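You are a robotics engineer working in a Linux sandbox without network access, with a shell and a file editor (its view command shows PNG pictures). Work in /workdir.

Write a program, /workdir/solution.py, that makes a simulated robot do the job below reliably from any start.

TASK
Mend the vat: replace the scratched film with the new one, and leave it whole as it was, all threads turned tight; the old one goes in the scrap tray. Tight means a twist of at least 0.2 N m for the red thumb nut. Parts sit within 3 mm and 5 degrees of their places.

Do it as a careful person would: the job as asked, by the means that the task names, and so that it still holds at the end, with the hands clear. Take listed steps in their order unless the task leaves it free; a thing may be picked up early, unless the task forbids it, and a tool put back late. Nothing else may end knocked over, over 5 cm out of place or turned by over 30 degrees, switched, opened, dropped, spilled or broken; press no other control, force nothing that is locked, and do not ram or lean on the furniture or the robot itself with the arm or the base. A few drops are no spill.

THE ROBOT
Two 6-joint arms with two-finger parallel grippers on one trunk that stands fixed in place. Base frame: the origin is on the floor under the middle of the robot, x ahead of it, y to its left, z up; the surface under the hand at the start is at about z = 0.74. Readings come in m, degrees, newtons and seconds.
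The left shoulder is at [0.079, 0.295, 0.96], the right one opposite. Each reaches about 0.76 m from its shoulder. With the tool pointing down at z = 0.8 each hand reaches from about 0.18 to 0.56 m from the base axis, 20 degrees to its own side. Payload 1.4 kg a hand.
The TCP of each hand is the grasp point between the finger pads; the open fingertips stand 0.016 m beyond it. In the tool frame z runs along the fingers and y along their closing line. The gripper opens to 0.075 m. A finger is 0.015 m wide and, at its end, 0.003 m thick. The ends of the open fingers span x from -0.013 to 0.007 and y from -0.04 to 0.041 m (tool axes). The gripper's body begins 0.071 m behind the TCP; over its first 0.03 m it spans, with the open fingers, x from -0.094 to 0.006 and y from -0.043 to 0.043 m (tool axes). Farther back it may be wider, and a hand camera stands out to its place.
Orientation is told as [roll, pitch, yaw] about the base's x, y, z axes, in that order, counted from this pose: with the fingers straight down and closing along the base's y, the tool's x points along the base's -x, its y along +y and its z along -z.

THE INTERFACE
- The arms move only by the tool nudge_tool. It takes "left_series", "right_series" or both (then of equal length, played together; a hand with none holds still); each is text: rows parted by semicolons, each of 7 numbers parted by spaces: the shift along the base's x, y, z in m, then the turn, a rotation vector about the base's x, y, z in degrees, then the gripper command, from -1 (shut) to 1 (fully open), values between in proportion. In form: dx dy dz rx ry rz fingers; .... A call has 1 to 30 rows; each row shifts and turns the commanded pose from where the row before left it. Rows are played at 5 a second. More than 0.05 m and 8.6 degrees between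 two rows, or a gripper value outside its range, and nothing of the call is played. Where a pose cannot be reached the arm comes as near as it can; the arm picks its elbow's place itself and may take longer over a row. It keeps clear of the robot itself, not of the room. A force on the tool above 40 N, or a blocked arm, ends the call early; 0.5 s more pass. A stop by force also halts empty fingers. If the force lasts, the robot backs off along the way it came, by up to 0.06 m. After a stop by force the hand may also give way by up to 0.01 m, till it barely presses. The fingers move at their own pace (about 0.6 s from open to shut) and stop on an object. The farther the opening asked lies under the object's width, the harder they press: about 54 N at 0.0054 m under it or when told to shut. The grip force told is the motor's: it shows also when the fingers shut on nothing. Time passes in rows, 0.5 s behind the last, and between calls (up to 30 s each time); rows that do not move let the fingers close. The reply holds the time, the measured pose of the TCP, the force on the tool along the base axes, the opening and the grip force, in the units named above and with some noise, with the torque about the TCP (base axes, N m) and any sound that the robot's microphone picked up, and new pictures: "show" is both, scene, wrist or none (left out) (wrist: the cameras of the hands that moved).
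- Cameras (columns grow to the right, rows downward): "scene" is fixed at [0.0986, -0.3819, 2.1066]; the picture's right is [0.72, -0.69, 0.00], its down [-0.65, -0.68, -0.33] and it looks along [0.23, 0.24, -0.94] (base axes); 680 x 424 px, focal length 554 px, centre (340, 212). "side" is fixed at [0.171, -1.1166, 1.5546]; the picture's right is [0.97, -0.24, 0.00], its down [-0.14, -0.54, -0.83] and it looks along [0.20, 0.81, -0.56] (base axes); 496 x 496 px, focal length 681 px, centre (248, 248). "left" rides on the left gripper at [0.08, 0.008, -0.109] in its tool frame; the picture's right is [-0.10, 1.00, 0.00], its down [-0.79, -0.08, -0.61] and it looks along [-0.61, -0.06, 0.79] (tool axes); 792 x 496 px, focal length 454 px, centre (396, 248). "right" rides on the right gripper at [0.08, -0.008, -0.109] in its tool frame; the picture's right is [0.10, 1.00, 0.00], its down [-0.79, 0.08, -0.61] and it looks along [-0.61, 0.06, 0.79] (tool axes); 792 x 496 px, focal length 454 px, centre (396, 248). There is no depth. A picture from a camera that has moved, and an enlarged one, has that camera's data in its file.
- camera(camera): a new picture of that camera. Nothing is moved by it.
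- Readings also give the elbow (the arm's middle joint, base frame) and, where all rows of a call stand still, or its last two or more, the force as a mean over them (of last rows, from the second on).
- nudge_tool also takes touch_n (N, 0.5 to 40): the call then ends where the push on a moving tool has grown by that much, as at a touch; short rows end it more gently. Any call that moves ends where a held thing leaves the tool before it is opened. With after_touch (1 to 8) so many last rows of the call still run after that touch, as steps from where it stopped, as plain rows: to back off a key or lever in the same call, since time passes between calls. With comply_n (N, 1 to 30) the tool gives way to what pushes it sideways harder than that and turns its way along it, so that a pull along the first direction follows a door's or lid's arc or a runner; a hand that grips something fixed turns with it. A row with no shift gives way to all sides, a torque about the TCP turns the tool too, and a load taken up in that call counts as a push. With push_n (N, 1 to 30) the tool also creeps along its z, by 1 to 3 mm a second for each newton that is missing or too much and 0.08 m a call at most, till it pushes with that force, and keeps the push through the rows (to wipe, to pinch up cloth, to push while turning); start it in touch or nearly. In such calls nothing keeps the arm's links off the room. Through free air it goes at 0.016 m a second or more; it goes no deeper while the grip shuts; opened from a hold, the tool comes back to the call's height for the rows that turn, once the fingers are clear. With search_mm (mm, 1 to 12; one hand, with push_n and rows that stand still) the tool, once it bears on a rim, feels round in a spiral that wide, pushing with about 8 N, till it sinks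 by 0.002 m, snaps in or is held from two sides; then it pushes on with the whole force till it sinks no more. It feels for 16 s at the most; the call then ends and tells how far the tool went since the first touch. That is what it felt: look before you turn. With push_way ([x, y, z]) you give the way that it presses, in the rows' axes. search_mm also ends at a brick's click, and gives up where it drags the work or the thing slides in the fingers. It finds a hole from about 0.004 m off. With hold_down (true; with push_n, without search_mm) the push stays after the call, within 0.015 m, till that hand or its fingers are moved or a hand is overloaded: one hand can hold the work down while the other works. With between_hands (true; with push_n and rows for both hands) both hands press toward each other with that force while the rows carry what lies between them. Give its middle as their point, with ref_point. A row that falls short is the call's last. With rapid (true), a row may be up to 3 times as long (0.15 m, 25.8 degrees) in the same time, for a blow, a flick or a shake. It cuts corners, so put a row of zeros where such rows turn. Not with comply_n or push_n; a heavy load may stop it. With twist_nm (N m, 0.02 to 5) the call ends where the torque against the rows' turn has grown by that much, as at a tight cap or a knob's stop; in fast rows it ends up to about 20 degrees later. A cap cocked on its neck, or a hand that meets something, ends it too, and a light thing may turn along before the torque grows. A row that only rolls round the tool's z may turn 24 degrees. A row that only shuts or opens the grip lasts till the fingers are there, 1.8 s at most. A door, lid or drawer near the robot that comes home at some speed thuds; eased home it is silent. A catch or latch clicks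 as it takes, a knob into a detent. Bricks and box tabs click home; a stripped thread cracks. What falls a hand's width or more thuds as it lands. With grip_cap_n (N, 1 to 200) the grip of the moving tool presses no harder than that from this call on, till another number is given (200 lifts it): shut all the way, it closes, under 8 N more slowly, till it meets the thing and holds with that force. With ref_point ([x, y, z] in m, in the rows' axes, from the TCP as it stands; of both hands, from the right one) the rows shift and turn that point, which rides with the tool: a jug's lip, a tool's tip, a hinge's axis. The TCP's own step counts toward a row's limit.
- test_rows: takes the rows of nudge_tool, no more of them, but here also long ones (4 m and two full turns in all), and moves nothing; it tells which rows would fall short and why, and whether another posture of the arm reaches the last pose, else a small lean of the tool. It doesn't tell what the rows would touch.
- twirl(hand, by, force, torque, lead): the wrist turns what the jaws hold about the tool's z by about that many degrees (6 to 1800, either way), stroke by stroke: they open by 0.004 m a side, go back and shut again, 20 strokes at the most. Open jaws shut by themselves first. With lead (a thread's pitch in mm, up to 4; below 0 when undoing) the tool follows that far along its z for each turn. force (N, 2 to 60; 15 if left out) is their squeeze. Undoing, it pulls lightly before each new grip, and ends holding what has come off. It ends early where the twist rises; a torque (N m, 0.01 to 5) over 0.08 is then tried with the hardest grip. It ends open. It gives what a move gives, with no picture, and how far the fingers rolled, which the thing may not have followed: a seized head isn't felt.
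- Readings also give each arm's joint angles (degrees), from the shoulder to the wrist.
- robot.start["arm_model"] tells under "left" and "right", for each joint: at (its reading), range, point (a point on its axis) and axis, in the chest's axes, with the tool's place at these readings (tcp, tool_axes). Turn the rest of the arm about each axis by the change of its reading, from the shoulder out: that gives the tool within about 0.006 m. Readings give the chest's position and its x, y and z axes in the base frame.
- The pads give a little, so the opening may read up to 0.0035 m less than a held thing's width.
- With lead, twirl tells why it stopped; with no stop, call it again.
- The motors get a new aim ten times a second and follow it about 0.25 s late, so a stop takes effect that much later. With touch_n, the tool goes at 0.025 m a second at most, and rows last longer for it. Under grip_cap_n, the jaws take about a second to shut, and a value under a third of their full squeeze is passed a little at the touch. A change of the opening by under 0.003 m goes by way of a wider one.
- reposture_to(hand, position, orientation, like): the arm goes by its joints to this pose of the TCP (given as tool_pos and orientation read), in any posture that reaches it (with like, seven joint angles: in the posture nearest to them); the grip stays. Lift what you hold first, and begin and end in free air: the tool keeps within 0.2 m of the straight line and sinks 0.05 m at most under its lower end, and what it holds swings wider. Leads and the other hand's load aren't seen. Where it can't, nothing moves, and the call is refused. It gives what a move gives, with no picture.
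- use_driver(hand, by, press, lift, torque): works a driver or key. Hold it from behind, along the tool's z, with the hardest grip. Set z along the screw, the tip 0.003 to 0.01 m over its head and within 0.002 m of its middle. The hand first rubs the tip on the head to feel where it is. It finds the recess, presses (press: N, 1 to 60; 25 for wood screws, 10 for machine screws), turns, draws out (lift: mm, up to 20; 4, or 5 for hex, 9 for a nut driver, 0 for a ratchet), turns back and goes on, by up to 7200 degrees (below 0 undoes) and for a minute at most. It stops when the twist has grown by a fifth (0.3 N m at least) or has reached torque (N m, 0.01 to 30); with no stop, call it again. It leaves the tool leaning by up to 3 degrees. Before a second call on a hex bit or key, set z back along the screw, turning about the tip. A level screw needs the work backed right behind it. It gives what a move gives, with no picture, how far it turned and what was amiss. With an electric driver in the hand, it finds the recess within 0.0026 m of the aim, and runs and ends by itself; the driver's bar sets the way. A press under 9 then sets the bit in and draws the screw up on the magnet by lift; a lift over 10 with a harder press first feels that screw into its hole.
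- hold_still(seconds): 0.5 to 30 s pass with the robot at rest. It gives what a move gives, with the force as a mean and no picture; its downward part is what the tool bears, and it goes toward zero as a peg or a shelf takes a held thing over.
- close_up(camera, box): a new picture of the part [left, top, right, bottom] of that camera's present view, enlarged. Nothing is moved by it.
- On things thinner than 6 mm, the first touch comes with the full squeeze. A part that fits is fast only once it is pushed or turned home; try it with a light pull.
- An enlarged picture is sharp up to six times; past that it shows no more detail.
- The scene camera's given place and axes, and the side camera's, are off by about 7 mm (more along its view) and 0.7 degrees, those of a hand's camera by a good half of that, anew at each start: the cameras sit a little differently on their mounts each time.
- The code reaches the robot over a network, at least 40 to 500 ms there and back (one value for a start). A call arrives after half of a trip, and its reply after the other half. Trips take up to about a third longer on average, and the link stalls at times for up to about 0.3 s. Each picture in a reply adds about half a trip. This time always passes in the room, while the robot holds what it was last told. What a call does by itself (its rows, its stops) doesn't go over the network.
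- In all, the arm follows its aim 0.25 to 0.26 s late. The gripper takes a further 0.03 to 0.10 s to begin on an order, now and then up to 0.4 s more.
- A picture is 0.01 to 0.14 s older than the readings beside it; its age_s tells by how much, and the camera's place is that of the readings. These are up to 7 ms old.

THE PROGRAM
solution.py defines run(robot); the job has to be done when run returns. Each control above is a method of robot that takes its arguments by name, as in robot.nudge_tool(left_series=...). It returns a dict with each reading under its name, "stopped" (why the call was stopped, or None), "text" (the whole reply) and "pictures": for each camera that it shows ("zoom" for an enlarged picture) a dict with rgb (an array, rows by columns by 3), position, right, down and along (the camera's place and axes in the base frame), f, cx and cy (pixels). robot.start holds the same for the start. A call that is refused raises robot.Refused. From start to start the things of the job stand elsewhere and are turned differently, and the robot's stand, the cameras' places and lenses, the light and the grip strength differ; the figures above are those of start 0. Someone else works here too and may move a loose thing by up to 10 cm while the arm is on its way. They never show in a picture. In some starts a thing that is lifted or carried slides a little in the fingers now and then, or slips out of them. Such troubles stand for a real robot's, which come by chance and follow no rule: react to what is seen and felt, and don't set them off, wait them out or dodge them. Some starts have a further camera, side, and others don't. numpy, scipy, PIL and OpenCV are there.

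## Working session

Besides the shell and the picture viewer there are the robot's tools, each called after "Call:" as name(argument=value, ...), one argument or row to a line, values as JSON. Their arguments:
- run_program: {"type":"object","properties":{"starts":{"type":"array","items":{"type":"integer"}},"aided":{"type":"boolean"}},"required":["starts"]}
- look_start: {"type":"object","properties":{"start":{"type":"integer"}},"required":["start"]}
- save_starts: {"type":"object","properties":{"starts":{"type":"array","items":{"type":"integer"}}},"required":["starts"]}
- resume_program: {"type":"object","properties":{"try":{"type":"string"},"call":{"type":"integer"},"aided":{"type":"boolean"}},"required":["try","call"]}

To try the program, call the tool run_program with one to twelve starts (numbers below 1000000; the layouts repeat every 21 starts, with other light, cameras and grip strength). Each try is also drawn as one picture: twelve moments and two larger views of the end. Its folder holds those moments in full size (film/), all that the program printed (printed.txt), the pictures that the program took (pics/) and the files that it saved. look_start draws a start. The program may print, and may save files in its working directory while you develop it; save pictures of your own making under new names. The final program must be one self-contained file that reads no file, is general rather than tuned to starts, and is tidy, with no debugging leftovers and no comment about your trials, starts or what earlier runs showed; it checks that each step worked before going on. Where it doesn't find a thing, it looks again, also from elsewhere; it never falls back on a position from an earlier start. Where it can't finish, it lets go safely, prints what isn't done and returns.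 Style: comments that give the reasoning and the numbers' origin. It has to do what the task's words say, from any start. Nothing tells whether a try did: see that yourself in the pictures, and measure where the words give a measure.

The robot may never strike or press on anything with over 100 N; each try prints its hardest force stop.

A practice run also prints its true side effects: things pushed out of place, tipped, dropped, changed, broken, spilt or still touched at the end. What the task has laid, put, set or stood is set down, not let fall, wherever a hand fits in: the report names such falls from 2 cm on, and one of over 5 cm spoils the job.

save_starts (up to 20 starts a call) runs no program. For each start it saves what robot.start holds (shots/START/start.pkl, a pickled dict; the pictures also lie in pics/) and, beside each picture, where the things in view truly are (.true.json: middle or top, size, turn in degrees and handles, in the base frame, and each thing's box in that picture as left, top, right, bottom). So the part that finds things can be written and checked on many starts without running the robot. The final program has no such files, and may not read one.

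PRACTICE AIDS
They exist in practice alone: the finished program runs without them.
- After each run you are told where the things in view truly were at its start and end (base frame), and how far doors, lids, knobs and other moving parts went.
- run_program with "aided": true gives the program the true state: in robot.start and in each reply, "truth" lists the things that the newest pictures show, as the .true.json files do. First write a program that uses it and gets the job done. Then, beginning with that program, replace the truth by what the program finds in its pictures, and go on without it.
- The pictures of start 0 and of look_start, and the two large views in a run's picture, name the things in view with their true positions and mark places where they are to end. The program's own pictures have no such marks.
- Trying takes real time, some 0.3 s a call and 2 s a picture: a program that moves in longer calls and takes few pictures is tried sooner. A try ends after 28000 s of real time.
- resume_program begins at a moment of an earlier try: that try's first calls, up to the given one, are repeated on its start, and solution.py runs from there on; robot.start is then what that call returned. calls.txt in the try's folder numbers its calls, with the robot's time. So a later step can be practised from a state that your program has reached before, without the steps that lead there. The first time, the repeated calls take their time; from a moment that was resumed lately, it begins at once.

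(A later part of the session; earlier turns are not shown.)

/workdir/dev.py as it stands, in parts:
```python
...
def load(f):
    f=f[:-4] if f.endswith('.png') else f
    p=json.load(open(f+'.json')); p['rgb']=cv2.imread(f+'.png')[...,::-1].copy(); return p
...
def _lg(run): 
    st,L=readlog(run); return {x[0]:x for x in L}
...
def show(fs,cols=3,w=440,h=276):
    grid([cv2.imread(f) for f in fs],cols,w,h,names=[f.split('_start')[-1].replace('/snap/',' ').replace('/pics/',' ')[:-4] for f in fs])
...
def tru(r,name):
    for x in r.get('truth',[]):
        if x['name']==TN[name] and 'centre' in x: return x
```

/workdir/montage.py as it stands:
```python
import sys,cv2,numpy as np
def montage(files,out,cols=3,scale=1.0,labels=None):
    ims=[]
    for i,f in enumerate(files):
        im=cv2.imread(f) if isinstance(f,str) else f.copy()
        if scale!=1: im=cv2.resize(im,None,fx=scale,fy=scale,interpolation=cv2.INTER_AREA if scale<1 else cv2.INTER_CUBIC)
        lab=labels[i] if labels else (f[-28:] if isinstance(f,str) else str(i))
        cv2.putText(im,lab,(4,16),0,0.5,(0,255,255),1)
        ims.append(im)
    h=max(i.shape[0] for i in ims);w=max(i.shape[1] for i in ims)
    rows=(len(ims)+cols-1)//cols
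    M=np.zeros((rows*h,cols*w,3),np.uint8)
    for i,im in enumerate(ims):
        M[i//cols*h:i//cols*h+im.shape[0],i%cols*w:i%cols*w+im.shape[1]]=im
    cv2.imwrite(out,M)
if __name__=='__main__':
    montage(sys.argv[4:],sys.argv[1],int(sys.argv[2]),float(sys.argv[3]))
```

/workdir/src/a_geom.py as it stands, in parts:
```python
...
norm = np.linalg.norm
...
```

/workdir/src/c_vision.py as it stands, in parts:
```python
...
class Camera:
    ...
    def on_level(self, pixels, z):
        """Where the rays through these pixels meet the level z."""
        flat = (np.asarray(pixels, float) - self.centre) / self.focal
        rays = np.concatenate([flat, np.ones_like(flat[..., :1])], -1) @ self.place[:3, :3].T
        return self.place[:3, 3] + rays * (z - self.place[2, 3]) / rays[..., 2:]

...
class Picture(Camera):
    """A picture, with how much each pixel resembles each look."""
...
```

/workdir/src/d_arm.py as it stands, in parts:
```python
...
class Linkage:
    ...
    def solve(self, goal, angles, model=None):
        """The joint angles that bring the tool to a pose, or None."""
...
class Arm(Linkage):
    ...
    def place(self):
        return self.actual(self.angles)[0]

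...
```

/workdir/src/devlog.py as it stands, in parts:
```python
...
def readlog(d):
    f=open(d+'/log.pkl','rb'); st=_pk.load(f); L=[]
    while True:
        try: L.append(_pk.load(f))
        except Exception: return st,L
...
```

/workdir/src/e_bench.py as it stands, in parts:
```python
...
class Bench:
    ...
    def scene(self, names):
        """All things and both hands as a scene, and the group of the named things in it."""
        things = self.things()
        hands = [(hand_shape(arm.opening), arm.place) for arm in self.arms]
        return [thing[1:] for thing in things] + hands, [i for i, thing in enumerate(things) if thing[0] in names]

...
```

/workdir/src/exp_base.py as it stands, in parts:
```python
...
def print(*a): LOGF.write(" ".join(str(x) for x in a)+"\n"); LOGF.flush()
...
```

View /workdir/tmp/m.png

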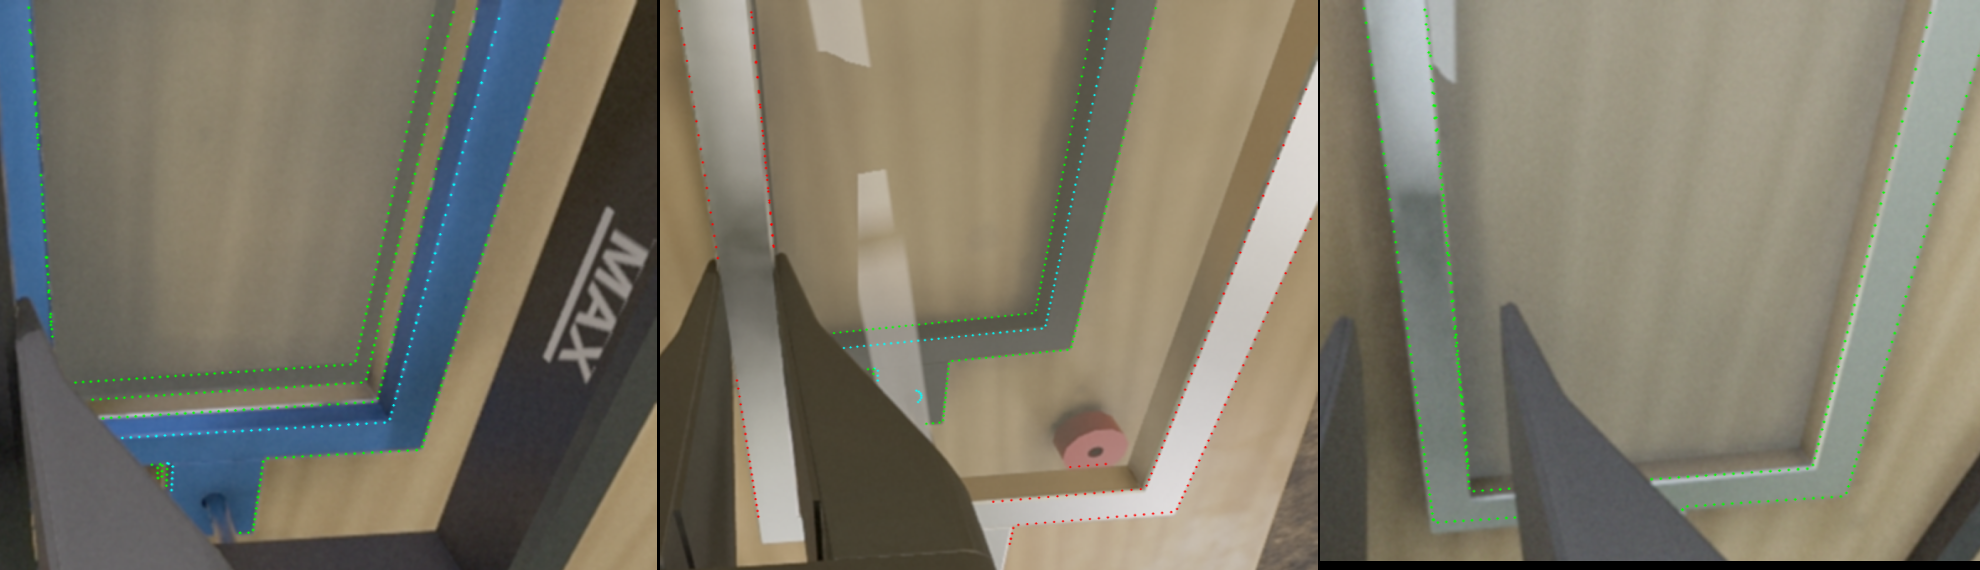

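```bash
cd /workdir; cat > tmp/jumps.py <<'E'
exec(open('/workdir/dev.py').read())
for run in sorted(glob.glob(f'runs/{sys.argv[1]}_start*')):
    s0,LL=readlog(run); last={}; shut=0; slide={}
    st=s0
    for n,name,k,r in [(0,'',{},s0)]+LL:
        st={**st,**r}
        if any(st[s+'_finger_force']>5 for s in('left','right')): shut=n
        else: slide={}
        nuts=[]
        for x in r.get('truth',[]):
            if 'centre' not in x or x['name']=='plain wall': continue
            key=x['name']; c=np.array(x['centre'])
            if key=='red thumb nut':
                key=min(('n1','n2'),key=lambda k:norm(c-last[k][1]) if k in last else .15)
            if key in last and last[key][0]>shut and norm(c-last[key][1])>.004: print(run[5:],key,'moved',last[key],'->',n,c.round(3))
            last[key]=(n,c)
            for s in('left','right'):
                if st[s+'_finger_force']>5 and norm(c-st[s+'_tool_pos'])<.11 and c[2]>.81 and x['tilt']>3: print(run[5:],n,key,'tilt',x['tilt'])
E
python3 tmp/jumps.py 019; for s in 0 4 6 9 17; do echo $s $(awk '/== STEP/{printf " |%s:",$3} /alone.*(film|ring|wall)/{printf "A"} /height/{printf "."}' runs/019_start$s/out.txt); done; grep STEP runs/019_start4/out.txt | cut -c1-90
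```

```text
019_start0 n1 moved (230, array([0.31, 0.03, 0.75])) -> 230 [ 0.33 -0.04  0.75]
019_start0 n1 moved (230, array([ 0.33, -0.04,  0.75])) -> 231 [0.31 0.03 0.75]
019_start0 n1 moved (231, array([0.31, 0.03, 0.75])) -> 231 [ 0.33 -0.04  0.75]
019_start0 n1 moved (231, array([ 0.33, -0.04,  0.75])) -> 232 [0.31 0.03 0.75]
019_start0 n1 moved (232, array([0.31, 0.03, 0.75])) -> 232 [ 0.33 -0.04  0.75]
019_start0 n1 moved (232, array([ 0.33, -0.04,  0.75])) -> 233 [0.31 0.03 0.75]
019_start0 n1 moved (233, array([0.31, 0.03, 0.75])) -> 233 [ 0.33 -0.04  0.75]
019_start0 n1 moved (233, array([ 0.33, -0.04,  0.75])) -> 234 [0.31 0.03 0.75]
019_start0 n1 moved (234, array([0.31, 0.03, 0.75])) -> 234 [ 0.33 -0.04  0.75]
019_start0 n1 moved (234, array([ 0.33, -0.04,  0.75])) -> 235 [0.31 0.03 0.75]
019_start0 n1 moved (235, array([0.31, 0.03, 0.75])) -> 235 [ 0.33 -0.04  0.75]
019_start0 n1 moved (235, array([ 0.33, -0.04,  0.75])) -> 236 [0.31 0.03 0.75]
019_start0 n1 moved (236, array([0.31, 0.03, 0.75])) -> 236 [ 0.33 -0.04  0.75]
019_start0 n1 moved (236, array([ 0.33, -0.04,  0.75])) -> 237 [0.31 0.03 0.75]
019_start0 n1 moved (237, array([0.31, 0.03, 0.75])) -> 237 [ 0.33 -0.04  0.75]
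019_start0 n1 moved (237, array([ 0.33, -0.04,  0.75])) -> 238 [0.31 0.03 0.75]
019_start0 n1 moved (238, array([0.31, 0.03, 0.75])) -> 238 [ 0.33 -0.04  0.75]
019_start0 n1 moved (238, array([ 0.33, -0.04,  0.75])) -> 239 [0.31 0.03 0.75]
019_start0 n1 moved (239, array([0.31, 0.03, 0.75])) -> 239 [ 0.33 -0.04  0.75]
019_start0 n1 moved (239, array([ 0.33, -0.04,  0.75])) -> 240 [0.31 0.03 0.75]
019_start0 n1 moved (240, array([0.31, 0.03, 0.75])) -> 240 [ 0.33 -0.04  0.75]
019_start0 n1 moved (240, array([ 0.33, -0.04,  0.75])) -> 241 [0.31 0.03 0.75]
019_start0 n1 moved (241, array([0.31, 0.03, 0.75])) -> 241 [ 0.33 -0.04  0.75]
019_start0 n1 moved (241, array([ 0.33, -0.04,  0.75])) -> 242 [0.31 0.03 0.75]
019_start0 n1 moved (242, array([0.31, 0.03, 0.75])) -> 242 [ 0.33 -0.04  0.75]
019_start0 n1 moved (242, array([ 0.33, -0.04,  0.75])) -> 243 [0.31 0.03 0.75]
019_start0 n1 moved (243, array([0.31, 0.03, 0.75])) -> 243 [ 0.33 -0.04  0.75]
019_start0 n1 moved (243, array([ 0.33, -0.04,  0.75])) -> 244 [0.31 0.03 0.75]
019_start0 n1 moved (244, array([0.31, 0.03, 0.75])) -> 244 [ 0.33 -0.04  0.75]
019_start0 n1 moved (244, array([ 0.33, -0.04,  0.75])) -> 245 [0.31 0.03 0.75]
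019_start0 n1 moved (245, array([0.31, 0.03, 0.75])) -> 245 [ 0.33 -0.04  0.75]
019_start0 n1 moved (245, array([ 0.33, -0.04,  0.75])) -> 246 [0.31 0.03 0.75]
019_start0 n1 moved (246, array([0.31, 0.03, 0.75])) -> 246 [ 0.33 -0.04  0.75]
019_start0 n1 moved (246, array([ 0.33, -0.04,  0.75])) -> 247 [0.31 0.03 0.75]
019_start0 n1 moved (247, array([0.31, 0.03, 0.75])) -> 247 [ 0.33 -0.04  0.75]
019_start0 n1 moved (247, array([ 0.33, -0.04,  0.75])) -> 248 [0.31 0.03 0.75]
019_start0 n1 moved (248, array([0.31, 0.03, 0.75])) -> 248 [ 0.33 -0.04  0.75]
019_start0 n1 moved (248, array([ 0.33, -0.04,  0.75])) -> 249 [0.31 0.03 0.75]
019_start0 n1 moved (249, array([0.31, 0.03, 0.75])) -> 249 [ 0.33 -0.04  0.75]
019_start0 n1 moved (249, array([ 0.33, -0.04,  0.75])) -> 250 [0.31 0.03 0.75]
019_start0 n1 moved (250, array([0.31, 0.03, 0.75])) -> 250 [ 0.33 -0.04  0.75]
019_start0 n1 moved (250, array([ 0.33, -0.04,  0.75])) -> 251 [0.31 0.03 0.75]
019_start0 n1 moved (251, array([0.31, 0.03, 0.75])) -> 251 [ 0.33 -0.04  0.75]
019_start0 n1 moved (251, array([ 0.33, -0.04,  0.75])) -> 252 [0.31 0.03 0.75]
019_start0 n1 moved (252, array([0.31, 0.03, 0.75])) -> 252 [ 0.33 -0.04  0.75]
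019_start0 n1 moved (252, array([ 0.33, -0.04,  0.75])) -> 253 [0.31 0.03 0.75]
019_start0 n1 moved (253, array([0.31, 0.03, 0.75])) -> 253 [ 0.33 -0.04  0.75]
019_start0 n1 moved (253, array([ 0.33, -0.04,  0.75])) -> 254 [0.31 0.03 0.75]
019_start0 n1 moved (254, array([0.31, 0.03, 0.75])) -> 254 [ 0.33 -0.04  0.75]
019_start0 n1 moved (254, array([ 0.33, -0.04,  0.75])) -> 255 [0.31 0.03 0.75]
019_start0 n1 moved (255, array([0.31, 0.03, 0.75])) -> 255 [ 0.33 -0.04  0.75]
019_start0 n1 moved (255, array([ 0.33, -0.04,  0.75])) -> 256 [0.31 0.03 0.75]
019_start0 n1 moved (256, array([0.31, 0.03, 0.75])) -> 256 [ 0.33 -0.04  0.75]
019_start0 n1 moved (256, array([ 0.33, -0.04,  0.75])) -> 257 [0.31 0.03 0.75]
019_start0 n1 moved (257, array([0.31, 0.03, 0.75])) -> 257 [ 0.33 -0.04  0.75]
019_start0 n1 moved (257, array([ 0.33, -0.04,  0.75])) -> 258 [0.31 0.03 0.75]
019_start0 n1 moved (258, array([0.31, 0.03, 0.75])) -> 258 [ 0.33 -0.04  0.75]
019_start0 n1 moved (258, array([ 0.33, -0.04,  0.75])) -> 259 [0.31 0.03 0.75]
019_start0 n1 moved (259, array([0.31, 0.03, 0.75])) -> 259 [ 0.33 -0.04  0.75]
019_start0 n1 moved (259, array([ 0.33, -0.04,  0.75])) -> 260 [0.31 0.03 0.75]
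019_start0 n1 moved (260, array([0.31, 0.03, 0.75])) -> 260 [ 0.33 -0.04  0.75]
019_start0 n1 moved (260, array([ 0.33, -0.04,  0.75])) -> 261 [0.31 0.03 0.75]
019_start0 n1 moved (261, array([0.31, 0.03, 0.75])) -> 261 [ 0.33 -0.04  0.75]
019_start0 n1 moved (261, array([ 0.33, -0.04,  0.75])) -> 262 [0.31 0.03 0.75]
019_start0 n1 moved (262, array([0.31, 0.03, 0.75])) -> 262 [ 0.33 -0.04  0.75]
019_start0 n1 moved (269, array([0.31, 0.03, 0.75])) -> 269 [ 0.33 -0.04  0.75]
019_start0 n1 moved (269, array([ 0.33, -0.04,  0.75])) -> 270 [0.31 0.03 0.75]
019_start0 n1 moved (270, array([0.31, 0.03, 0.75])) -> 270 [ 0.33 -0.04  0.75]
019_start0 n1 moved (270, array([ 0.33, -0.04,  0.75])) -> 271 [0.31 0.03 0.75]
019_start0 n1 moved (271, array([0.31, 0.03, 0.75])) -> 271 [ 0.33 -0.04  0.75]
019_start0 n1 moved (271, array([ 0.33, -0.04,  0.75])) -> 272 [0.31 0.03 0.75]
019_start0 n1 moved (272, array([0.31, 0.03, 0.75])) -> 272 [ 0.33 -0.04  0.75]
019_start0 n1 moved (272, array([ 0.33, -0.04,  0.75])) -> 273 [0.31 0.03 0.75]
019_start0 n1 moved (273, array([0.31, 0.03, 0.75])) -> 273 [ 0.33 -0.04  0.75]
019_start0 n1 moved (273, array([ 0.33, -0.04,  0.75])) -> 274 [0.31 0.03 0.75]
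019_start0 n1 moved (274, array([0.31, 0.03, 0.75])) -> 274 [ 0.33 -0.04  0.75]
019_start0 n1 moved (274, array([ 0.33, -0.04,  0.75])) -> 275 [0.31 0.03 0.75]
019_start0 n1 moved (275, array([0.31, 0.03, 0.75])) -> 275 [ 0.33 -0.04  0.75]
019_start0 n1 moved (275, array([ 0.33, -0.04,  0.75])) -> 276 [0.31 0.03 0.75]
019_start0 n1 moved (276, array([0.31, 0.03, 0.75])) -> 276 [ 0.33 -0.04  0.75]
019_start0 n1 moved (276, array([ 0.33, -0.04,  0.75])) -> 277 [0.31 0.03 0.75]
019_start0 n1 moved (277, array([0.31, 0.03, 0.75])) -> 277 [ 0.33 -0.04  0.75]
019_start0 n1 moved (277, array([ 0.33, -0.04,  0.75])) -> 278 [0.31 0.03 0.75]
019_start0 n1 moved (278, array([0.31, 0.03, 0.75])) -> 278 [ 0.33 -0.04  0.75]
019_start0 n1 moved (278, array([ 0.33, -0.04,  0.75])) -> 279 [0.31 0.03 0.75]
019_start0 n1 moved (279, array([0.31, 0.03, 0.75])) -> 279 [ 0.33 -0.04  0.75]
019_start0 n1 moved (279, array([ 0.33, -0.04,  0.75])) -> 280 [0.31 0.03 0.75]
019_start0 n1 moved (280, array([0.31, 0.03, 0.75])) -> 280 [ 0.33 -0.04  0.75]
019_start0 n1 moved (280, array([ 0.33, -0.04,  0.75])) -> 281 [0.31 0.03 0.75]
019_start0 n1 moved (281, array([0.31, 0.03, 0.75])) -> 281 [ 0.33 -0.04  0.75]
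019_start0 n1 moved (281, array([ 0.33, -0.04,  0.75])) -> 282 [0.31 0.03 0.75]
019_start0 n1 moved (282, array([0.31, 0.03, 0.75])) -> 282 [ 0.33 -0.04  0.75]
019_start0 n1 moved (282, array([ 0.33, -0.04,  0.75])) -> 283 [0.31 0.03 0.75]
019_start0 n1 moved (283, array([0.31, 0.03, 0.75])) -> 283 [ 0.33 -0.04  0.75]
019_start0 n1 moved (283, array([ 0.33, -0.04,  0.75])) -> 284 [0.31 0.03 0.75]
019_start0 n1 moved (284, array([0.31, 0.03, 0.75])) -> 284 [ 0.33 -0.04  0.75]
019_start0 n1 moved (291, array([0.31, 0.03, 0.75])) -> 291 [ 0.33 -0.04  0.75]
019_start0 n1 moved (291, array([ 0.33, -0.04,  0.75])) -> 292 [0.31 0.03 0.75]
019_start0 n1 moved (292, array([0.31, 0.03, 0.75])) -> 292 [ 0.33 -0.04  0.75]
019_start0 n1 moved (292, array([ 0.33, -0.04,  0.75])) -> 293 [0.31 0.03 0.75]
019_start0 n1 moved (293, array([0.31, 0.03, 0.75])) -> 293 [ 0.33 -0.04  0.75]
019_start0 n1 moved (293, array([ 0.33, -0.04,  0.75])) -> 294 [0.31 0.03 0.75]
019_start0 n1 moved (294, array([0.31, 0.03, 0.75])) -> 294 [ 0.33 -0.04  0.75]
019_start0 n1 moved (294, array([ 0.33, -0.04,  0.75])) -> 295 [0.31 0.03 0.75]
019_start0 n1 moved (295, array([0.31, 0.03, 0.75])) -> 295 [ 0.33 -0.04  0.75]
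019_start0 n1 moved (295, array([ 0.33, -0.04,  0.75])) -> 296 [0.31 0.03 0.75]
019_start0 n1 moved (296, array([0.31, 0.03, 0.75])) -> 296 [ 0.33 -0.04  0.75]
019_start0 n1 moved (296, array([ 0.33, -0.04,  0.75])) -> 297 [0.31 0.03 0.75]
019_start0 n1 moved (297, array([0.31, 0.03, 0.75])) -> 297 [ 0.33 -0.04  0.75]
019_start0 n1 moved (297, array([ 0.33, -0.04,  0.75])) -> 298 [0.31 0.03 0.75]
019_start0 n1 moved (298, array([0.31, 0.03, 0.75])) -> 298 [ 0.33 -0.04  0.75]
019_start0 n1 moved (298, array([ 0.33, -0.04,  0.75])) -> 299 [0.31 0.03 0.75]
019_start0 n1 moved (299, array([0.31, 0.03, 0.75])) -> 299 [ 0.33 -0.04  0.75]
019_start0 n1 moved (299, array([ 0.33, -0.04,  0.75])) -> 300 [0.31 0.03 0.75]
019_start0 n1 moved (300, array([0.31, 0.03, 0.75])) -> 300 [ 0.33 -0.04  0.75]
019_start0 n1 moved (300, array([ 0.33, -0.04,  0.75])) -> 301 [0.31 0.03 0.75]
019_start0 n1 moved (301, array([0.31, 0.03, 0.75])) -> 301 [ 0.33 -0.04  0.75]
019_start0 n1 moved (301, array([ 0.33, -0.04,  0.75])) -> 302 [0.31 0.03 0.75]
019_start0 n1 moved (302, array([0.31, 0.03, 0.75])) -> 302 [ 0.33 -0.04  0.75]
019_start0 n1 moved (302, array([ 0.33, -0.04,  0.75])) -> 303 [0.31 0.03 0.75]
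019_start0 n1 moved (303, array([0.31, 0.03, 0.75])) -> 303 [ 0.33 -0.04  0.75]
019_start0 n1 moved (303, array([ 0.33, -0.04,  0.75])) -> 304 [0.31 0.03 0.75]
019_start0 n1 moved (304, array([0.31, 0.03, 0.75])) -> 304 [ 0.33 -0.04  0.75]
019_start0 n1 moved (304, array([ 0.33, -0.04,  0.75])) -> 305 [0.31 0.03 0.75]
019_start0 n1 moved (305, array([0.31, 0.03, 0.75])) -> 305 [ 0.33 -0.04  0.75]
019_start0 n1 moved (312, array([0.31, 0.03, 0.75])) -> 312 [ 0.33 -0.04  0.75]
019_start0 n1 moved (312, array([ 0.33, -0.04,  0.75])) -> 313 [0.31 0.03 0.75]
019_start0 n1 moved (313, array([0.31, 0.03, 0.75])) -> 313 [ 0.33 -0.04  0.75]
019_start0 n1 moved (313, array([ 0.33, -0.04,  0.75])) -> 314 [0.31 0.03 0.75]
019_start0 n1 moved (314, array([0.31, 0.03, 0.75])) -> 314 [ 0.33 -0.04  0.75]
019_start0 n1 moved (314, array([ 0.33, -0.04,  0.75])) -> 315 [0.31 0.03 0.75]
019_start0 n1 moved (315, array([0.31, 0.03, 0.75])) -> 315 [ 0.33 -0.04  0.75]
019_start0 n1 moved (315, array([ 0.33, -0.04,  0.75])) -> 316 [0.31 0.03 0.75]
019_start0 n1 moved (316, array([0.31, 0.03, 0.75])) -> 316 [ 0.33 -0.04  0.75]
019_start0 n1 moved (316, array([ 0.33, -0.04,  0.75])) -> 317 [0.31 0.03 0.75]
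019_start0 n1 moved (317, array([0.31, 0.03, 0.75])) -> 317 [ 0.33 -0.04  0.75]
019_start0 n1 moved (317, array([ 0.33, -0.04,  0.75])) -> 318 [0.31 0.03 0.75]
019_start0 n1 moved (318, array([0.31, 0.03, 0.75])) -> 318 [ 0.33 -0.04  0.75]
019_start0 n1 moved (318, array([ 0.33, -0.04,  0.75])) -> 319 [0.31 0.03 0.75]
019_start0 n1 moved (319, array([0.31, 0.03, 0.75])) -> 319 [ 0.33 -0.04  0.75]
019_start0 n1 moved (319, array([ 0.33, -0.04,  0.75])) -> 320 [0.31 0.03 0.75]
019_start0 n1 moved (320, array([0.31, 0.03, 0.75])) -> 320 [ 0.33 -0.04  0.75]
019_start0 n1 moved (320, array([ 0.33, -0.04,  0.75])) -> 321 [0.31 0.03 0.75]
019_start0 n1 moved (321, array([0.31, 0.03, 0.75])) -> 321 [ 0.33 -0.04  0.75]
019_start0 n1 moved (321, array([ 0.33, -0.04,  0.75])) -> 322 [0.31 0.03 0.75]
019_start0 n1 moved (322, array([0.31, 0.03, 0.75])) -> 322 [ 0.33 -0.04  0.75]
019_start0 n1 moved (322, array([ 0.33, -0.04,  0.75])) -> 323 [0.31 0.03 0.75]
019_start0 n1 moved (323, array([0.31, 0.03, 0.75])) -> 323 [ 0.33 -0.04  0.75]
019_start0 n1 moved (323, array([ 0.33, -0.04,  0.75])) -> 324 [0.31 0.03 0.75]
019_start0 n1 moved (324, array([0.31, 0.03, 0.75])) -> 324 [ 0.33 -0.04  0.75]
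019_start0 n1 moved (324, array([ 0.33, -0.04,  0.75])) -> 325 [0.31 0.03 0.75]
019_start0 n1 moved (325, array([0.31, 0.03, 0.75])) -> 325 [ 0.33 -0.04  0.75]
019_start0 n1 moved (325, array([ 0.33, -0.04,  0.75])) -> 326 [0.31 0.03 0.75]
019_start0 n1 moved (326, array([0.31, 0.03, 0.75])) -> 326 [ 0.33 -0.04  0.75]
019_start0 n1 moved (347, array([0.31, 0.03, 0.75])) -> 347 [ 0.33 -0.04  0.75]
019_start0 n1 moved (347, array([ 0.33, -0.04,  0.75])) -> 348 [0.31 0.03 0.75]
019_start0 n1 moved (348, array([0.31, 0.03, 0.75])) -> 348 [ 0.33 -0.04  0.75]
019_start0 n1 moved (348, array([ 0.33, -0.04,  0.75])) -> 349 [0.31 0.03 0.75]
019_start0 n1 moved (349, array([0.31, 0.03, 0.75])) -> 349 [ 0.33 -0.04  0.75]
019_start0 n1 moved (349, array([ 0.33, -0.04,  0.75])) -> 350 [0.31 0.03 0.75]
019_start0 n1 moved (350, array([0.31, 0.03, 0.75])) -> 350 [ 0.33 -0.04  0.75]
019_start0 n1 moved (350, array([ 0.33, -0.04,  0.75])) -> 351 [0.31 0.03 0.75]
019_start0 n1 moved (351, array([0.31, 0.03, 0.75])) -> 351 [ 0.33 -0.04  0.75]
019_start0 n1 moved (351, array([ 0.33, -0.04,  0.75])) -> 352 [0.31 0.03 0.75]
019_start0 n1 moved (352, array([0.31, 0.03, 0.75])) -> 352 [ 0.33 -0.04  0.75]
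019_start0 n1 moved (352, array([ 0.33, -0.04,  0.75])) -> 353 [0.31 0.03 0.75]
019_start0 n1 moved (353, array([0.31, 0.03, 0.75])) -> 353 [ 0.33 -0.04  0.75]
019_start0 n1 moved (353, array([ 0.33, -0.04,  0.75])) -> 354 [0.31 0.03 0.75]
019_start0 n1 moved (354, array([0.31, 0.03, 0.75])) -> 354 [ 0.33 -0.04  0.75]
019_start0 n1 moved (354, array([ 0.33, -0.04,  0.75])) -> 355 [0.31 0.03 0.75]
019_start0 n1 moved (355, array([0.31, 0.03, 0.75])) -> 355 [ 0.33 -0.04  0.75]
019_start0 n1 moved (355, array([ 0.33, -0.04,  0.75])) -> 356 [0.31 0.03 0.75]
019_start0 n1 moved (356, array([0.31, 0.03, 0.75])) -> 356 [ 0.33 -0.04  0.75]
019_start0 n1 moved (356, array([ 0.33, -0.04,  0.75])) -> 357 [0.31 0.03 0.75]
019_start0 n1 moved (357, array([0.31, 0.03, 0.75])) -> 357 [ 0.33 -0.04  0.75]
019_start0 n1 moved (357, array([ 0.33, -0.04,  0.75])) -> 358 [0.31 0.03 0.75]
019_start0 n1 moved (358, array([0.31, 0.03, 0.75])) -> 358 [ 0.33 -0.04  0.75]
019_start0 n1 moved (358, array([ 0.33, -0.04,  0.75])) -> 359 [0.31 0.03 0.75]
019_start0 n1 moved (359, array([0.31, 0.03, 0.75])) -> 359 [ 0.33 -0.04  0.75]
019_start0 n1 moved (359, array([ 0.33, -0.04,  0.75])) -> 360 [0.31 0.03 0.75]
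019_start0 n1 moved (360, array([0.31, 0.03, 0.75])) -> 360 [ 0.33 -0.04  0.75]
019_start0 n1 moved (360, array([ 0.33, -0.04,  0.75])) -> 361 [0.31 0.03 0.75]
019_start0 n1 moved (361, array([0.31, 0.03, 0.75])) -> 361 [ 0.33 -0.04  0.75]
019_start0 n1 moved (361, array([ 0.33, -0.04,  0.75])) -> 362 [0.31 0.03 0.75]
019_start0 n1 moved (362, array([0.31, 0.03, 0.75])) -> 362 [ 0.33 -0.04  0.75]
019_start0 n1 moved (362, array([ 0.33, -0.04,  0.75])) -> 363 [0.31 0.03 0.75]
019_start0 n1 moved (363, array([0.31, 0.03, 0.75])) -> 363 [ 0.33 -0.04  0.75]
019_start0 n1 moved (377, array([0.31, 0.03, 0.75])) -> 377 [ 0.33 -0.04  0.75]
019_start0 n1 moved (377, array([ 0.33, -0.04,  0.75])) -> 378 [0.31 0.03 0.75]
019_start0 n1 moved (378, array([0.31, 0.03, 0.75])) -> 378 [ 0.33 -0.04  0.75]
019_start0 n1 moved (378, array([ 0.33, -0.04,  0.75])) -> 379 [0.31 0.03 0.75]
019_start0 n1 moved (379, array([0.31, 0.03, 0.75])) -> 379 [ 0.33 -0.04  0.75]
019_start0 n1 moved (379, array([ 0.33, -0.04,  0.75])) -> 380 [0.31 0.03 0.75]
019_start0 n1 moved (380, array([0.31, 0.03, 0.75])) -> 380 [ 0.33 -0.04  0.75]
019_start0 n1 moved (380, array([ 0.33, -0.04,  0.75])) -> 381 [0.31 0.03 0.75]
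019_start0 n1 moved (381, array([0.31, 0.03, 0.75])) -> 381 [ 0.33 -0.04  0.75]
019_start0 n1 moved (381, array([ 0.33, -0.04,  0.75])) -> 382 [0.31 0.03 0.75]
019_start0 n1 moved (382, array([0.31, 0.03, 0.75])) -> 382 [ 0.33 -0.04  0.75]
019_start0 n1 moved (382, array([ 0.33, -0.04,  0.75])) -> 383 [0.31 0.03 0.75]
019_start0 n1 moved (383, array([0.31, 0.03, 0.75])) -> 383 [ 0.33 -0.04  0.75]
019_start0 n1 moved (383, array([ 0.33, -0.04,  0.75])) -> 384 [0.31 0.03 0.75]
019_start0 n1 moved (384, array([0.31, 0.03, 0.75])) -> 384 [ 0.33 -0.04  0.75]
019_start0 n1 moved (384, array([ 0.33, -0.04,  0.75])) -> 385 [0.31 0.03 0.75]
019_start0 n1 moved (385, array([0.31, 0.03, 0.75])) -> 385 [ 0.33 -0.04  0.75]
019_start0 n1 moved (385, array([ 0.33, -0.04,  0.75])) -> 386 [0.31 0.03 0.75]
019_start0 n1 moved (386, array([0.31, 0.03, 0.75])) -> 386 [ 0.33 -0.04  0.75]
019_start0 n1 moved (386, array([ 0.33, -0.04,  0.75])) -> 387 [0.31 0.03 0.75]
019_start0 n1 moved (387, array([0.31, 0.03, 0.75])) -> 387 [ 0.33 -0.04  0.75]
019_start0 n1 moved (387, array([ 0.33, -0.04,  0.75])) -> 388 [0.31 0.03 0.75]
019_start0 n1 moved (388, array([0.31, 0.03, 0.75])) -> 388 [ 0.33 -0.04  0.75]
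019_start0 n1 moved (388, array([ 0.33, -0.04,  0.75])) -> 389 [0.31 0.03 0.75]
019_start0 n1 moved (389, array([0.31, 0.03, 0.75])) -> 389 [ 0.33 -0.04  0.75]
019_start0 n1 moved (389, array([ 0.33, -0.04,  0.75])) -> 390 [0.31 0.03 0.75]
019_start0 n1 moved (390, array([0.31, 0.03, 0.75])) -> 390 [ 0.33 -0.04  0.75]
019_start0 n1 moved (390, array([ 0.33, -0.04,  0.75])) -> 391 [0.31 0.03 0.75]
019_start0 n1 moved (391, array([0.31, 0.03, 0.75])) -> 391 [ 0.33 -0.04  0.75]
019_start0 n1 moved (391, array([ 0.33, -0.04,  0.75])) -> 392 [0.31 0.03 0.75]
019_start0 n1 moved (392, array([0.31, 0.03, 0.75])) -> 392 [ 0.33 -0.04  0.75]
019_start0 n1 moved (466, array([0.31, 0.03, 0.75])) -> 466 [ 0.33 -0.04  0.75]
019_start0 n1 moved (466, array([ 0.33, -0.04,  0.75])) -> 467 [0.31 0.03 0.75]
019_start0 n1 moved (467, array([0.31, 0.03, 0.75])) -> 467 [ 0.33 -0.04  0.75]
019_start0 n1 moved (467, array([ 0.33, -0.04,  0.75])) -> 468 [0.31 0.03 0.75]
019_start0 n1 moved (468, array([0.31, 0.03, 0.75])) -> 468 [ 0.33 -0.04  0.75]
019_start0 n1 moved (468, array([ 0.33, -0.04,  0.75])) -> 469 [0.31 0.03 0.75]
019_start0 n1 moved (469, array([0.31, 0.03, 0.75])) -> 469 [ 0.33 -0.04  0.75]
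019_start0 n1 moved (469, array([ 0.33, -0.04,  0.75])) -> 470 [0.31 0.03 0.75]
019_start0 n1 moved (470, array([0.31, 0.03, 0.75])) -> 470 [ 0.33 -0.04  0.75]
019_start0 n1 moved (470, array([ 0.33, -0.04,  0.75])) -> 471 [0.31 0.03 0.75]
019_start0 n1 moved (471, array([0.31, 0.03, 0.75])) -> 471 [ 0.33 -0.04  0.75]
019_start0 n1 moved (471, array([ 0.33, -0.04,  0.75])) -> 472 [0.31 0.03 0.75]
019_start0 n1 moved (472, array([0.31, 0.03, 0.75])) -> 472 [ 0.33 -0.04  0.75]
019_start0 n1 moved (472, array([ 0.33, -0.04,  0.75])) -> 473 [0.31 0.03 0.75]
019_start0 n1 moved (473, array([0.31, 0.03, 0.75])) -> 473 [ 0.33 -0.04  0.75]
019_start0 n1 moved (473, array([ 0.33, -0.04,  0.75])) -> 474 [0.31 0.03 0.75]
019_start0 n1 moved (474, array([0.31, 0.03, 0.75])) -> 474 [ 0.33 -0.04  0.75]
019_start0 n1 moved (474, array([ 0.33, -0.04,  0.75])) -> 475 [0.31 0.03 0.75]
019_start0 n1 moved (475, array([0.31, 0.03, 0.75])) -> 475 [ 0.33 -0.04  0.75]
019_start0 n1 moved (475, array([ 0.33, -0.04,  0.75])) -> 476 [0.31 0.03 0.75]
019_start0 n1 moved (476, array([0.31, 0.03, 0.75])) -> 476 [ 0.33 -0.04  0.75]
019_start0 n1 moved (476, array([ 0.33, -0.04,  0.75])) -> 477 [0.31 0.03 0.75]
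019_start0 n1 moved (477, array([0.31, 0.03, 0.75])) -> 477 [ 0.33 -0.04  0.75]
019_start0 n1 moved (477, array([ 0.33, -0.04,  0.75])) -> 478 [0.31 0.03 0.75]
019_start0 n1 moved (478, array([0.31, 0.03, 0.75])) -> 478 [ 0.33 -0.04  0.75]
019_start0 n1 moved (478, array([ 0.33, -0.04,  0.75])) -> 479 [0.31 0.03 0.75]
019_start0 n1 moved (479, array([0.31, 0.03, 0.75])) -> 479 [ 0.33 -0.04  0.75]
019_start0 n1 moved (479, array([ 0.33, -0.04,  0.75])) -> 480 [0.31 0.03 0.75]
019_start0 n1 moved (480, array([0.31, 0.03, 0.75])) -> 480 [ 0.33 -0.04  0.75]
019_start0 n1 moved (480, array([ 0.33, -0.04,  0.75])) -> 481 [0.31 0.03 0.75]
019_start0 n1 moved (481, array([0.31, 0.03, 0.75])) -> 481 [ 0.33 -0.04  0.75]
019_start0 n1 moved (481, array([ 0.33, -0.04,  0.75])) -> 482 [0.31 0.03 0.75]
019_start0 n1 moved (482, array([0.31, 0.03, 0.75])) -> 482 [ 0.33 -0.04  0.75]
019_start0 n1 moved (482, array([ 0.33, -0.04,  0.75])) -> 483 [0.31 0.03 0.75]
019_start0 n1 moved (483, array([0.31, 0.03, 0.75])) -> 483 [ 0.33 -0.04  0.75]
019_start0 n1 moved (483, array([ 0.33, -0.04,  0.75])) -> 484 [0.31 0.03 0.75]
019_start0 n1 moved (484, array([0.31, 0.03, 0.75])) -> 484 [ 0.33 -0.04  0.75]
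019_start0 n1 moved (484, array([ 0.33, -0.04,  0.75])) -> 485 [0.31 0.03 0.75]
019_start0 n1 moved (485, array([0.31, 0.03, 0.75])) -> 485 [ 0.33 -0.04  0.75]
019_start0 n1 moved (485, array([ 0.33, -0.04,  0.75])) -> 486 [0.31 0.03 0.75]
019_start0 n1 moved (486, array([0.31, 0.03, 0.75])) -> 486 [ 0.33 -0.04  0.75]
019_start0 n1 moved (486, array([ 0.33, -0.04,  0.75])) -> 487 [0.31 0.03 0.75]
019_start0 n1 moved (487, array([0.31, 0.03, 0.75])) -> 487 [ 0.33 -0.04  0.75]
019_start0 n1 moved (487, array([ 0.33, -0.04,  0.75])) -> 488 [0.31 0.03 0.75]
019_start0 n1 moved (488, array([0.31, 0.03, 0.75])) -> 488 [ 0.33 -0.04  0.75]
019_start0 n1 moved (488, array([ 0.33, -0.04,  0.75])) -> 489 [0.31 0.03 0.75]
019_start0 n1 moved (489, array([0.31, 0.03, 0.75])) -> 489 [ 0.33 -0.04  0.75]
019_start0 n1 moved (489, array([ 0.33, -0.04,  0.75])) -> 490 [0.31 0.03 0.75]
019_start0 n1 moved (490, array([0.31, 0.03, 0.75])) -> 490 [ 0.33 -0.04  0.75]
019_start0 n1 moved (490, array([ 0.33, -0.04,  0.75])) -> 491 [0.31 0.03 0.75]
019_start0 n1 moved (491, array([0.31, 0.03, 0.75])) -> 491 [ 0.33 -0.04  0.75]
019_start0 n1 moved (491, array([ 0.33, -0.04,  0.75])) -> 492 [0.31 0.03 0.75]
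019_start0 n1 moved (492, array([0.31, 0.03, 0.75])) -> 492 [ 0.33 -0.04  0.75]
019_start0 n1 moved (492, array([ 0.33, -0.04,  0.75])) -> 493 [0.31 0.03 0.75]
019_start0 n1 moved (493, array([0.31, 0.03, 0.75])) -> 493 [ 0.33 -0.04  0.75]
019_start0 n1 moved (493, array([ 0.33, -0.04,  0.75])) -> 494 [0.31 0.03 0.75]
019_start0 n1 moved (494, array([0.31, 0.03, 0.75])) -> 494 [ 0.33 -0.04  0.75]
019_start0 n1 moved (494, array([ 0.33, -0.04,  0.75])) -> 495 [0.31 0.03 0.75]
019_start0 n1 moved (495, array([0.31, 0.03, 0.75])) -> 495 [ 0.33 -0.04  0.75]
019_start0 n1 moved (495, array([ 0.33, -0.04,  0.75])) -> 496 [0.31 0.03 0.75]
019_start0 n1 moved (496, array([0.31, 0.03, 0.75])) -> 496 [ 0.33 -0.04  0.75]
019_start0 n1 moved (496, array([ 0.33, -0.04,  0.75])) -> 497 [0.31 0.03 0.75]
019_start0 n1 moved (497, array([0.31, 0.03, 0.75])) -> 497 [ 0.33 -0.04  0.75]
019_start0 n1 moved (497, array([ 0.33, -0.04,  0.75])) -> 498 [0.31 0.03 0.75]
019_start0 n1 moved (498, array([0.31, 0.03, 0.75])) -> 498 [ 0.33 -0.04  0.75]
019_start1 45 n1 tilt 5
019_start13 159 n1 tilt 7
019_start13 329 new film tilt 26
019_start13 330 new film tilt 26
019_start13 331 new film tilt 26
019_start13 332 new film tilt 26
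019_start20 152 n1 tilt 6
019_start6 44 vat bottom frame tilt 7
019_start6 44 vat wall tilt 7
019_start9 346 new film tilt 4
019_start9 347 new film tilt 4
019_start9 348 new film tilt 4
019_start9 470 n1 tilt 7
019_start9 471 n1 tilt 7
019_start9 472 n1 tilt 7
019_start9 473 n1 tilt 8
019_start9 474 n1 tilt 8
019_start9 475 n1 tilt 7
019_start9 476 n1 tilt 7
019_start9 477 n1 tilt 7
019_start9 478 n1 tilt 7
019_start9 479 n1 tilt 7
019_start9 480 n1 tilt 7
019_start9 481 n1 tilt 8
019_start9 482 n1 tilt 8
019_start9 483 n1 tilt 8
019_start9 484 n1 tilt 8
019_start9 485 n1 tilt 9
019_start9 486 n1 tilt 9
019_start9 487 n1 tilt 8
019_start9 488 n1 tilt 8
019_start9 489 n1 tilt 8
019_start9 490 n1 tilt 8
019_start9 491 n1 tilt 8
019_start9 492 n1 tilt 8
019_start9 493 n1 tilt 8
019_start9 494 n1 tilt 8
019_start9 495 n1 tilt 8
019_start9 496 n1 tilt 8
019_start9 497 n1 tilt 8
019_start9 498 n1 tilt 9
019_start9 499 n1 tilt 9
019_start9 500 n1 tilt 8
019_start9 501 n1 tilt 9
019_start9 502 n1 tilt 8
019_start9 503 n1 tilt 8
019_start9 504 n1 tilt 8
019_start9 505 n1 tilt 8
019_start9 506 n1 tilt 8
019_start9 507 n1 tilt 8
019_start9 508 n1 tilt 8
019_start9 509 n1 tilt 8
019_start9 510 n1 tilt 8
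019_start9 511 n1 tilt 8
019_start9 512 n1 tilt 8
019_start9 513 n1 tilt 8
019_start9 514 n1 tilt 8
019_start9 515 n1 tilt 8
019_start9 516 n1 tilt 8
019_start9 517 n1 tilt 8
019_start9 518 n1 tilt 8
019_start9 519 n1 tilt 7
019_start9 520 n1 tilt 7
019_start9 521 n1 tilt 7
019_start9 522 n1 tilt 8
019_start9 523 n1 tilt 8
019_start9 524 n1 tilt 8
019_start9 525 n1 tilt 8
019_start9 526 n1 tilt 8
019_start9 527 n1 tilt 8
0 |0: |1: |2: |3: |4: |5: |6:A |7:A |8:A |9:A.........A |10:A......A |11:A.......A.......A.......A.......A.......A.......A.......A.......A.......A.......
4 |0: |1: |2: |3: |4: |5: |6:A |7:A |8:A |9:A........A......A......A |10:A.......A |11:A......A |12:
6 |0: |1: |2: |3: |4: |5: |6:A |7:A |8:A |9:A.......A |10:A......A |11:A......A |12:
9 |0: |1: |2: |3: |4: |5: |6:A |7:A |8:AA |9:A....A......A |10:A......A......A......A |11:A......A |12:
17 |0: |1: |2: |3: |4: |5: |6:A |7:A |8:A |9:A......A |10:A......A |11:A........A |12:
== STEP 0 find the things call 0 t 0 real 0
== STEP 1 bring the vat in reach of both hands call 31 t 45.6 real 61
== STEP 2 measure the left arm call 49 t 72.0 real 105
== STEP 3 measure the right arm call 72 t 111.8 real 143
== STEP 4 take off the left nut call 92 t 143.5 real 175
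== STEP 5 take off the right nut call 167 t 293.4 real 575
== STEP 6 take off the wall call 248 t 453.0 real 869
== STEP 7 take off the sealing ring call 266 t 484.6 real 905
== STEP 8 put the old film in the tray call 291 t 527.9 real 943
== STEP 9 put on the new film call 323 t 570.4 real 990
== STEP 10 put on the sealing ring call 369 t 646.7 real 1071
== STEP 11 put on the wall call 398 t 692.9 real 1118
== STEP 12 screw the left nut tight call 432 t 742.8 real 1164
```

```bash
cd /workdir; python3 - <<'E'
exec(open('/workdir/dev.py').read())
print(sorted(glob.glob('runs/019_start13/film/*'))[-2:], glob.glob('shots/*/pics/000_side.png'))
a=cv2.imread(glob.glob('runs/018_start*/pics/004_scene.png')[0])
show(['runs/017_start1/pics/004_scene.png','runs/017_start5/pics/004_scene.png','runs/017_start10/pics/004_scene.png',sorted(glob.glob('runs/019_start13/pics/*scene.png'))[1]]+[f for f in glob.glob('shots/*/pics/000_side.png') if int(f.split('/')[1]) in (0,1,5,10,13)][:2],3,640,420)
E
```

```text
['runs/019_start13/film/10_505s.png', 'runs/019_start13/film/11_585s.png'] ['shots/3/pics/000_side.png', 'shots/39/pics/000_side.png', 'shots/23/pics/000_side.png', 'shots/33/pics/000_side.png', 'shots/8/pics/000_side.png', 'shots/5/pics/000_side.png', 'shots/17/pics/000_side.png', 'shots/35/pics/000_side.png', 'shots/26/pics/000_side.png', 'shots/27/pics/000_side.png', 'shots/21/pics/000_side.png', 'shots/9/pics/000_side.png', 'shots/2/pics/000_side.png', 'shots/11/pics/000_side.png', 'shots/25/pics/000_side.png', 'shots/13/pics/000_side.png', 'shots/6/pics/000_side.png', 'shots/14/pics/000_side.png', 'shots/19/pics/000_side.png', 'shots/29/pics/000_side.png', 'shots/30/pics/000_side.png', 'shots/24/pics/000_side.png', 'shots/36/pics/000_side.png', 'shots/7/pics/000_side.png',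 'shots/0/pics/000_side.png', 'shots/31/pics/000_side.png', 'shots/22/pics/000_side.png', 'shots/20/pics/000_side.png', 'shots/10/pics/000_side.png', 'shots/18/pics/000_side.png', 'shots/15/pics/000_side.png', 'shots/32/pics/000_side.png', 'shots/37/pics/000_side.png', 'shots/12/pics/000_side.png', 'shots/16/pics/000_side.png', 'shots/4/pics/000_side.png', 'shots/38/pics/000_side.png', 'shots/1/pics/000_side.png', 'shots/28/pics/000_side.png', 'shots/34/pics/000_side.png']
```

View /workdir/tmp/m.png

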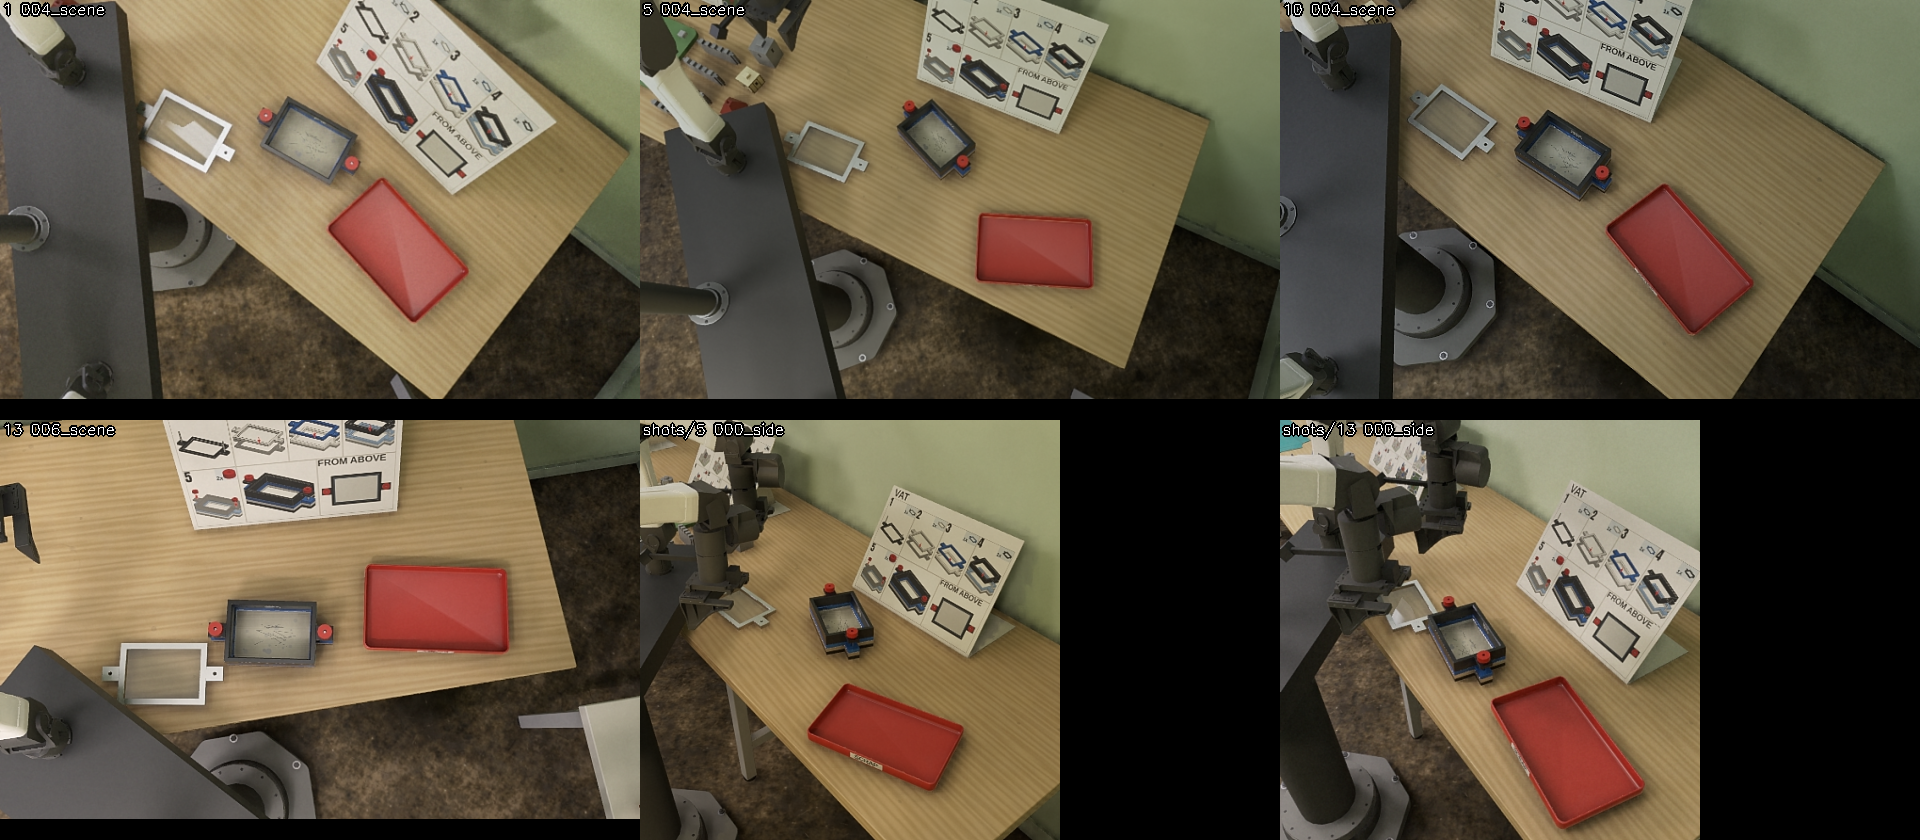

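```bash
cd /workdir
sed -i 's/key=min((.n1.,.n2.),key=lambda k:norm(c-last\[k\]\[1\]) if k in last else .15)/key=min([k for k in ("n1","n2") if k not in nuts],key=lambda k:norm(c-last[k][1]) if k in last else .15); nuts.append(key)/' tmp/jumps.py
python3 - <<'E' 2>&1 | head -30
exec(open('/workdir/dev.py').read())
A=np.zeros((3,3));b=np.zeros(3)
for f,uv in (('runs/017_start5/pics/004_scene.png',(131,109)),('runs/017_start10/pics/004_scene.png',(121,29)),('runs/019_start13/pics/006_scene.png',(38,240))):
    p=Picture(load(f)); d=p.on_level(uv,.8)-p.place[:3,3]; d/=norm(d); M=np.eye(3)-np.outer(d,d); A+=M; b+=M@p.place[:3,3]; print((p.on_level(uv,.89)*1000).round())
print(np.linalg.solve(A,b)*1000)
print({tuple(np.round(pickle.load(open(f'shots/{s}/start.pkl','rb'))['chest position'],3)) for s in range(40)})
L=_lg('runs/019_start13')
for n in (328,329,330): r=L[n][3]; print(n,r['left_tool_pos'],r['left_orientation'],tru(r,'new film'),r['left_finger_force'])
print(L[329][2]['left_series'][:200])
E
```

```text
[174. 420. 890.]
[179. 389. 890.]
[180. 395. 890.]
[179.41 397.69 895.43]
{(np.float64(0.0), np.float64(-0.0), np.float64(0.96))}
328 [0.2031, 0.2137, 0.7595] [-0.5, -2.0, -57.3] {'name': 'new film', 'centre': [0.247, 0.249, 0.745], 'size': [0.236, 0.12, 0.01], 'yaw': -54.0, 'tilt': 0, 'foot_top_z': [0.74, 0.75]} 52.5
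329 [0.2076, 0.2103, 0.8478] [0.2, -3.7, -58.1] {'name': 'new film', 'centre': [0.254, 0.242, 0.829], 'size': [0.236, 0.12, 0.01], 'yaw': -56.0, 'tilt': 26, 'foot_top_z': [0.772, 0.886]} 53.2
330 [0.3815, 0.0925, 0.8448] [-0.3, -3.7, -105.1] {'name': 'new film', 'centre': [0.431, 0.084, 0.825], 'size': [0.236, 0.12, 0.01], 'yaw': -102.0, 'tilt': 26, 'foot_top_z': [0.767, 0.883]} 52.9
0.002868 -0.002004 0.009646 -0.342106 -0.473160 -0.003804 -1.000000;-0.000161 0.000142 0.007660 0.009329 0.012913 -0.000133 -1.000000;-0.000158 0.000140 0.007652 0.009116 0.012348 -0.000001 -1.000000;
```

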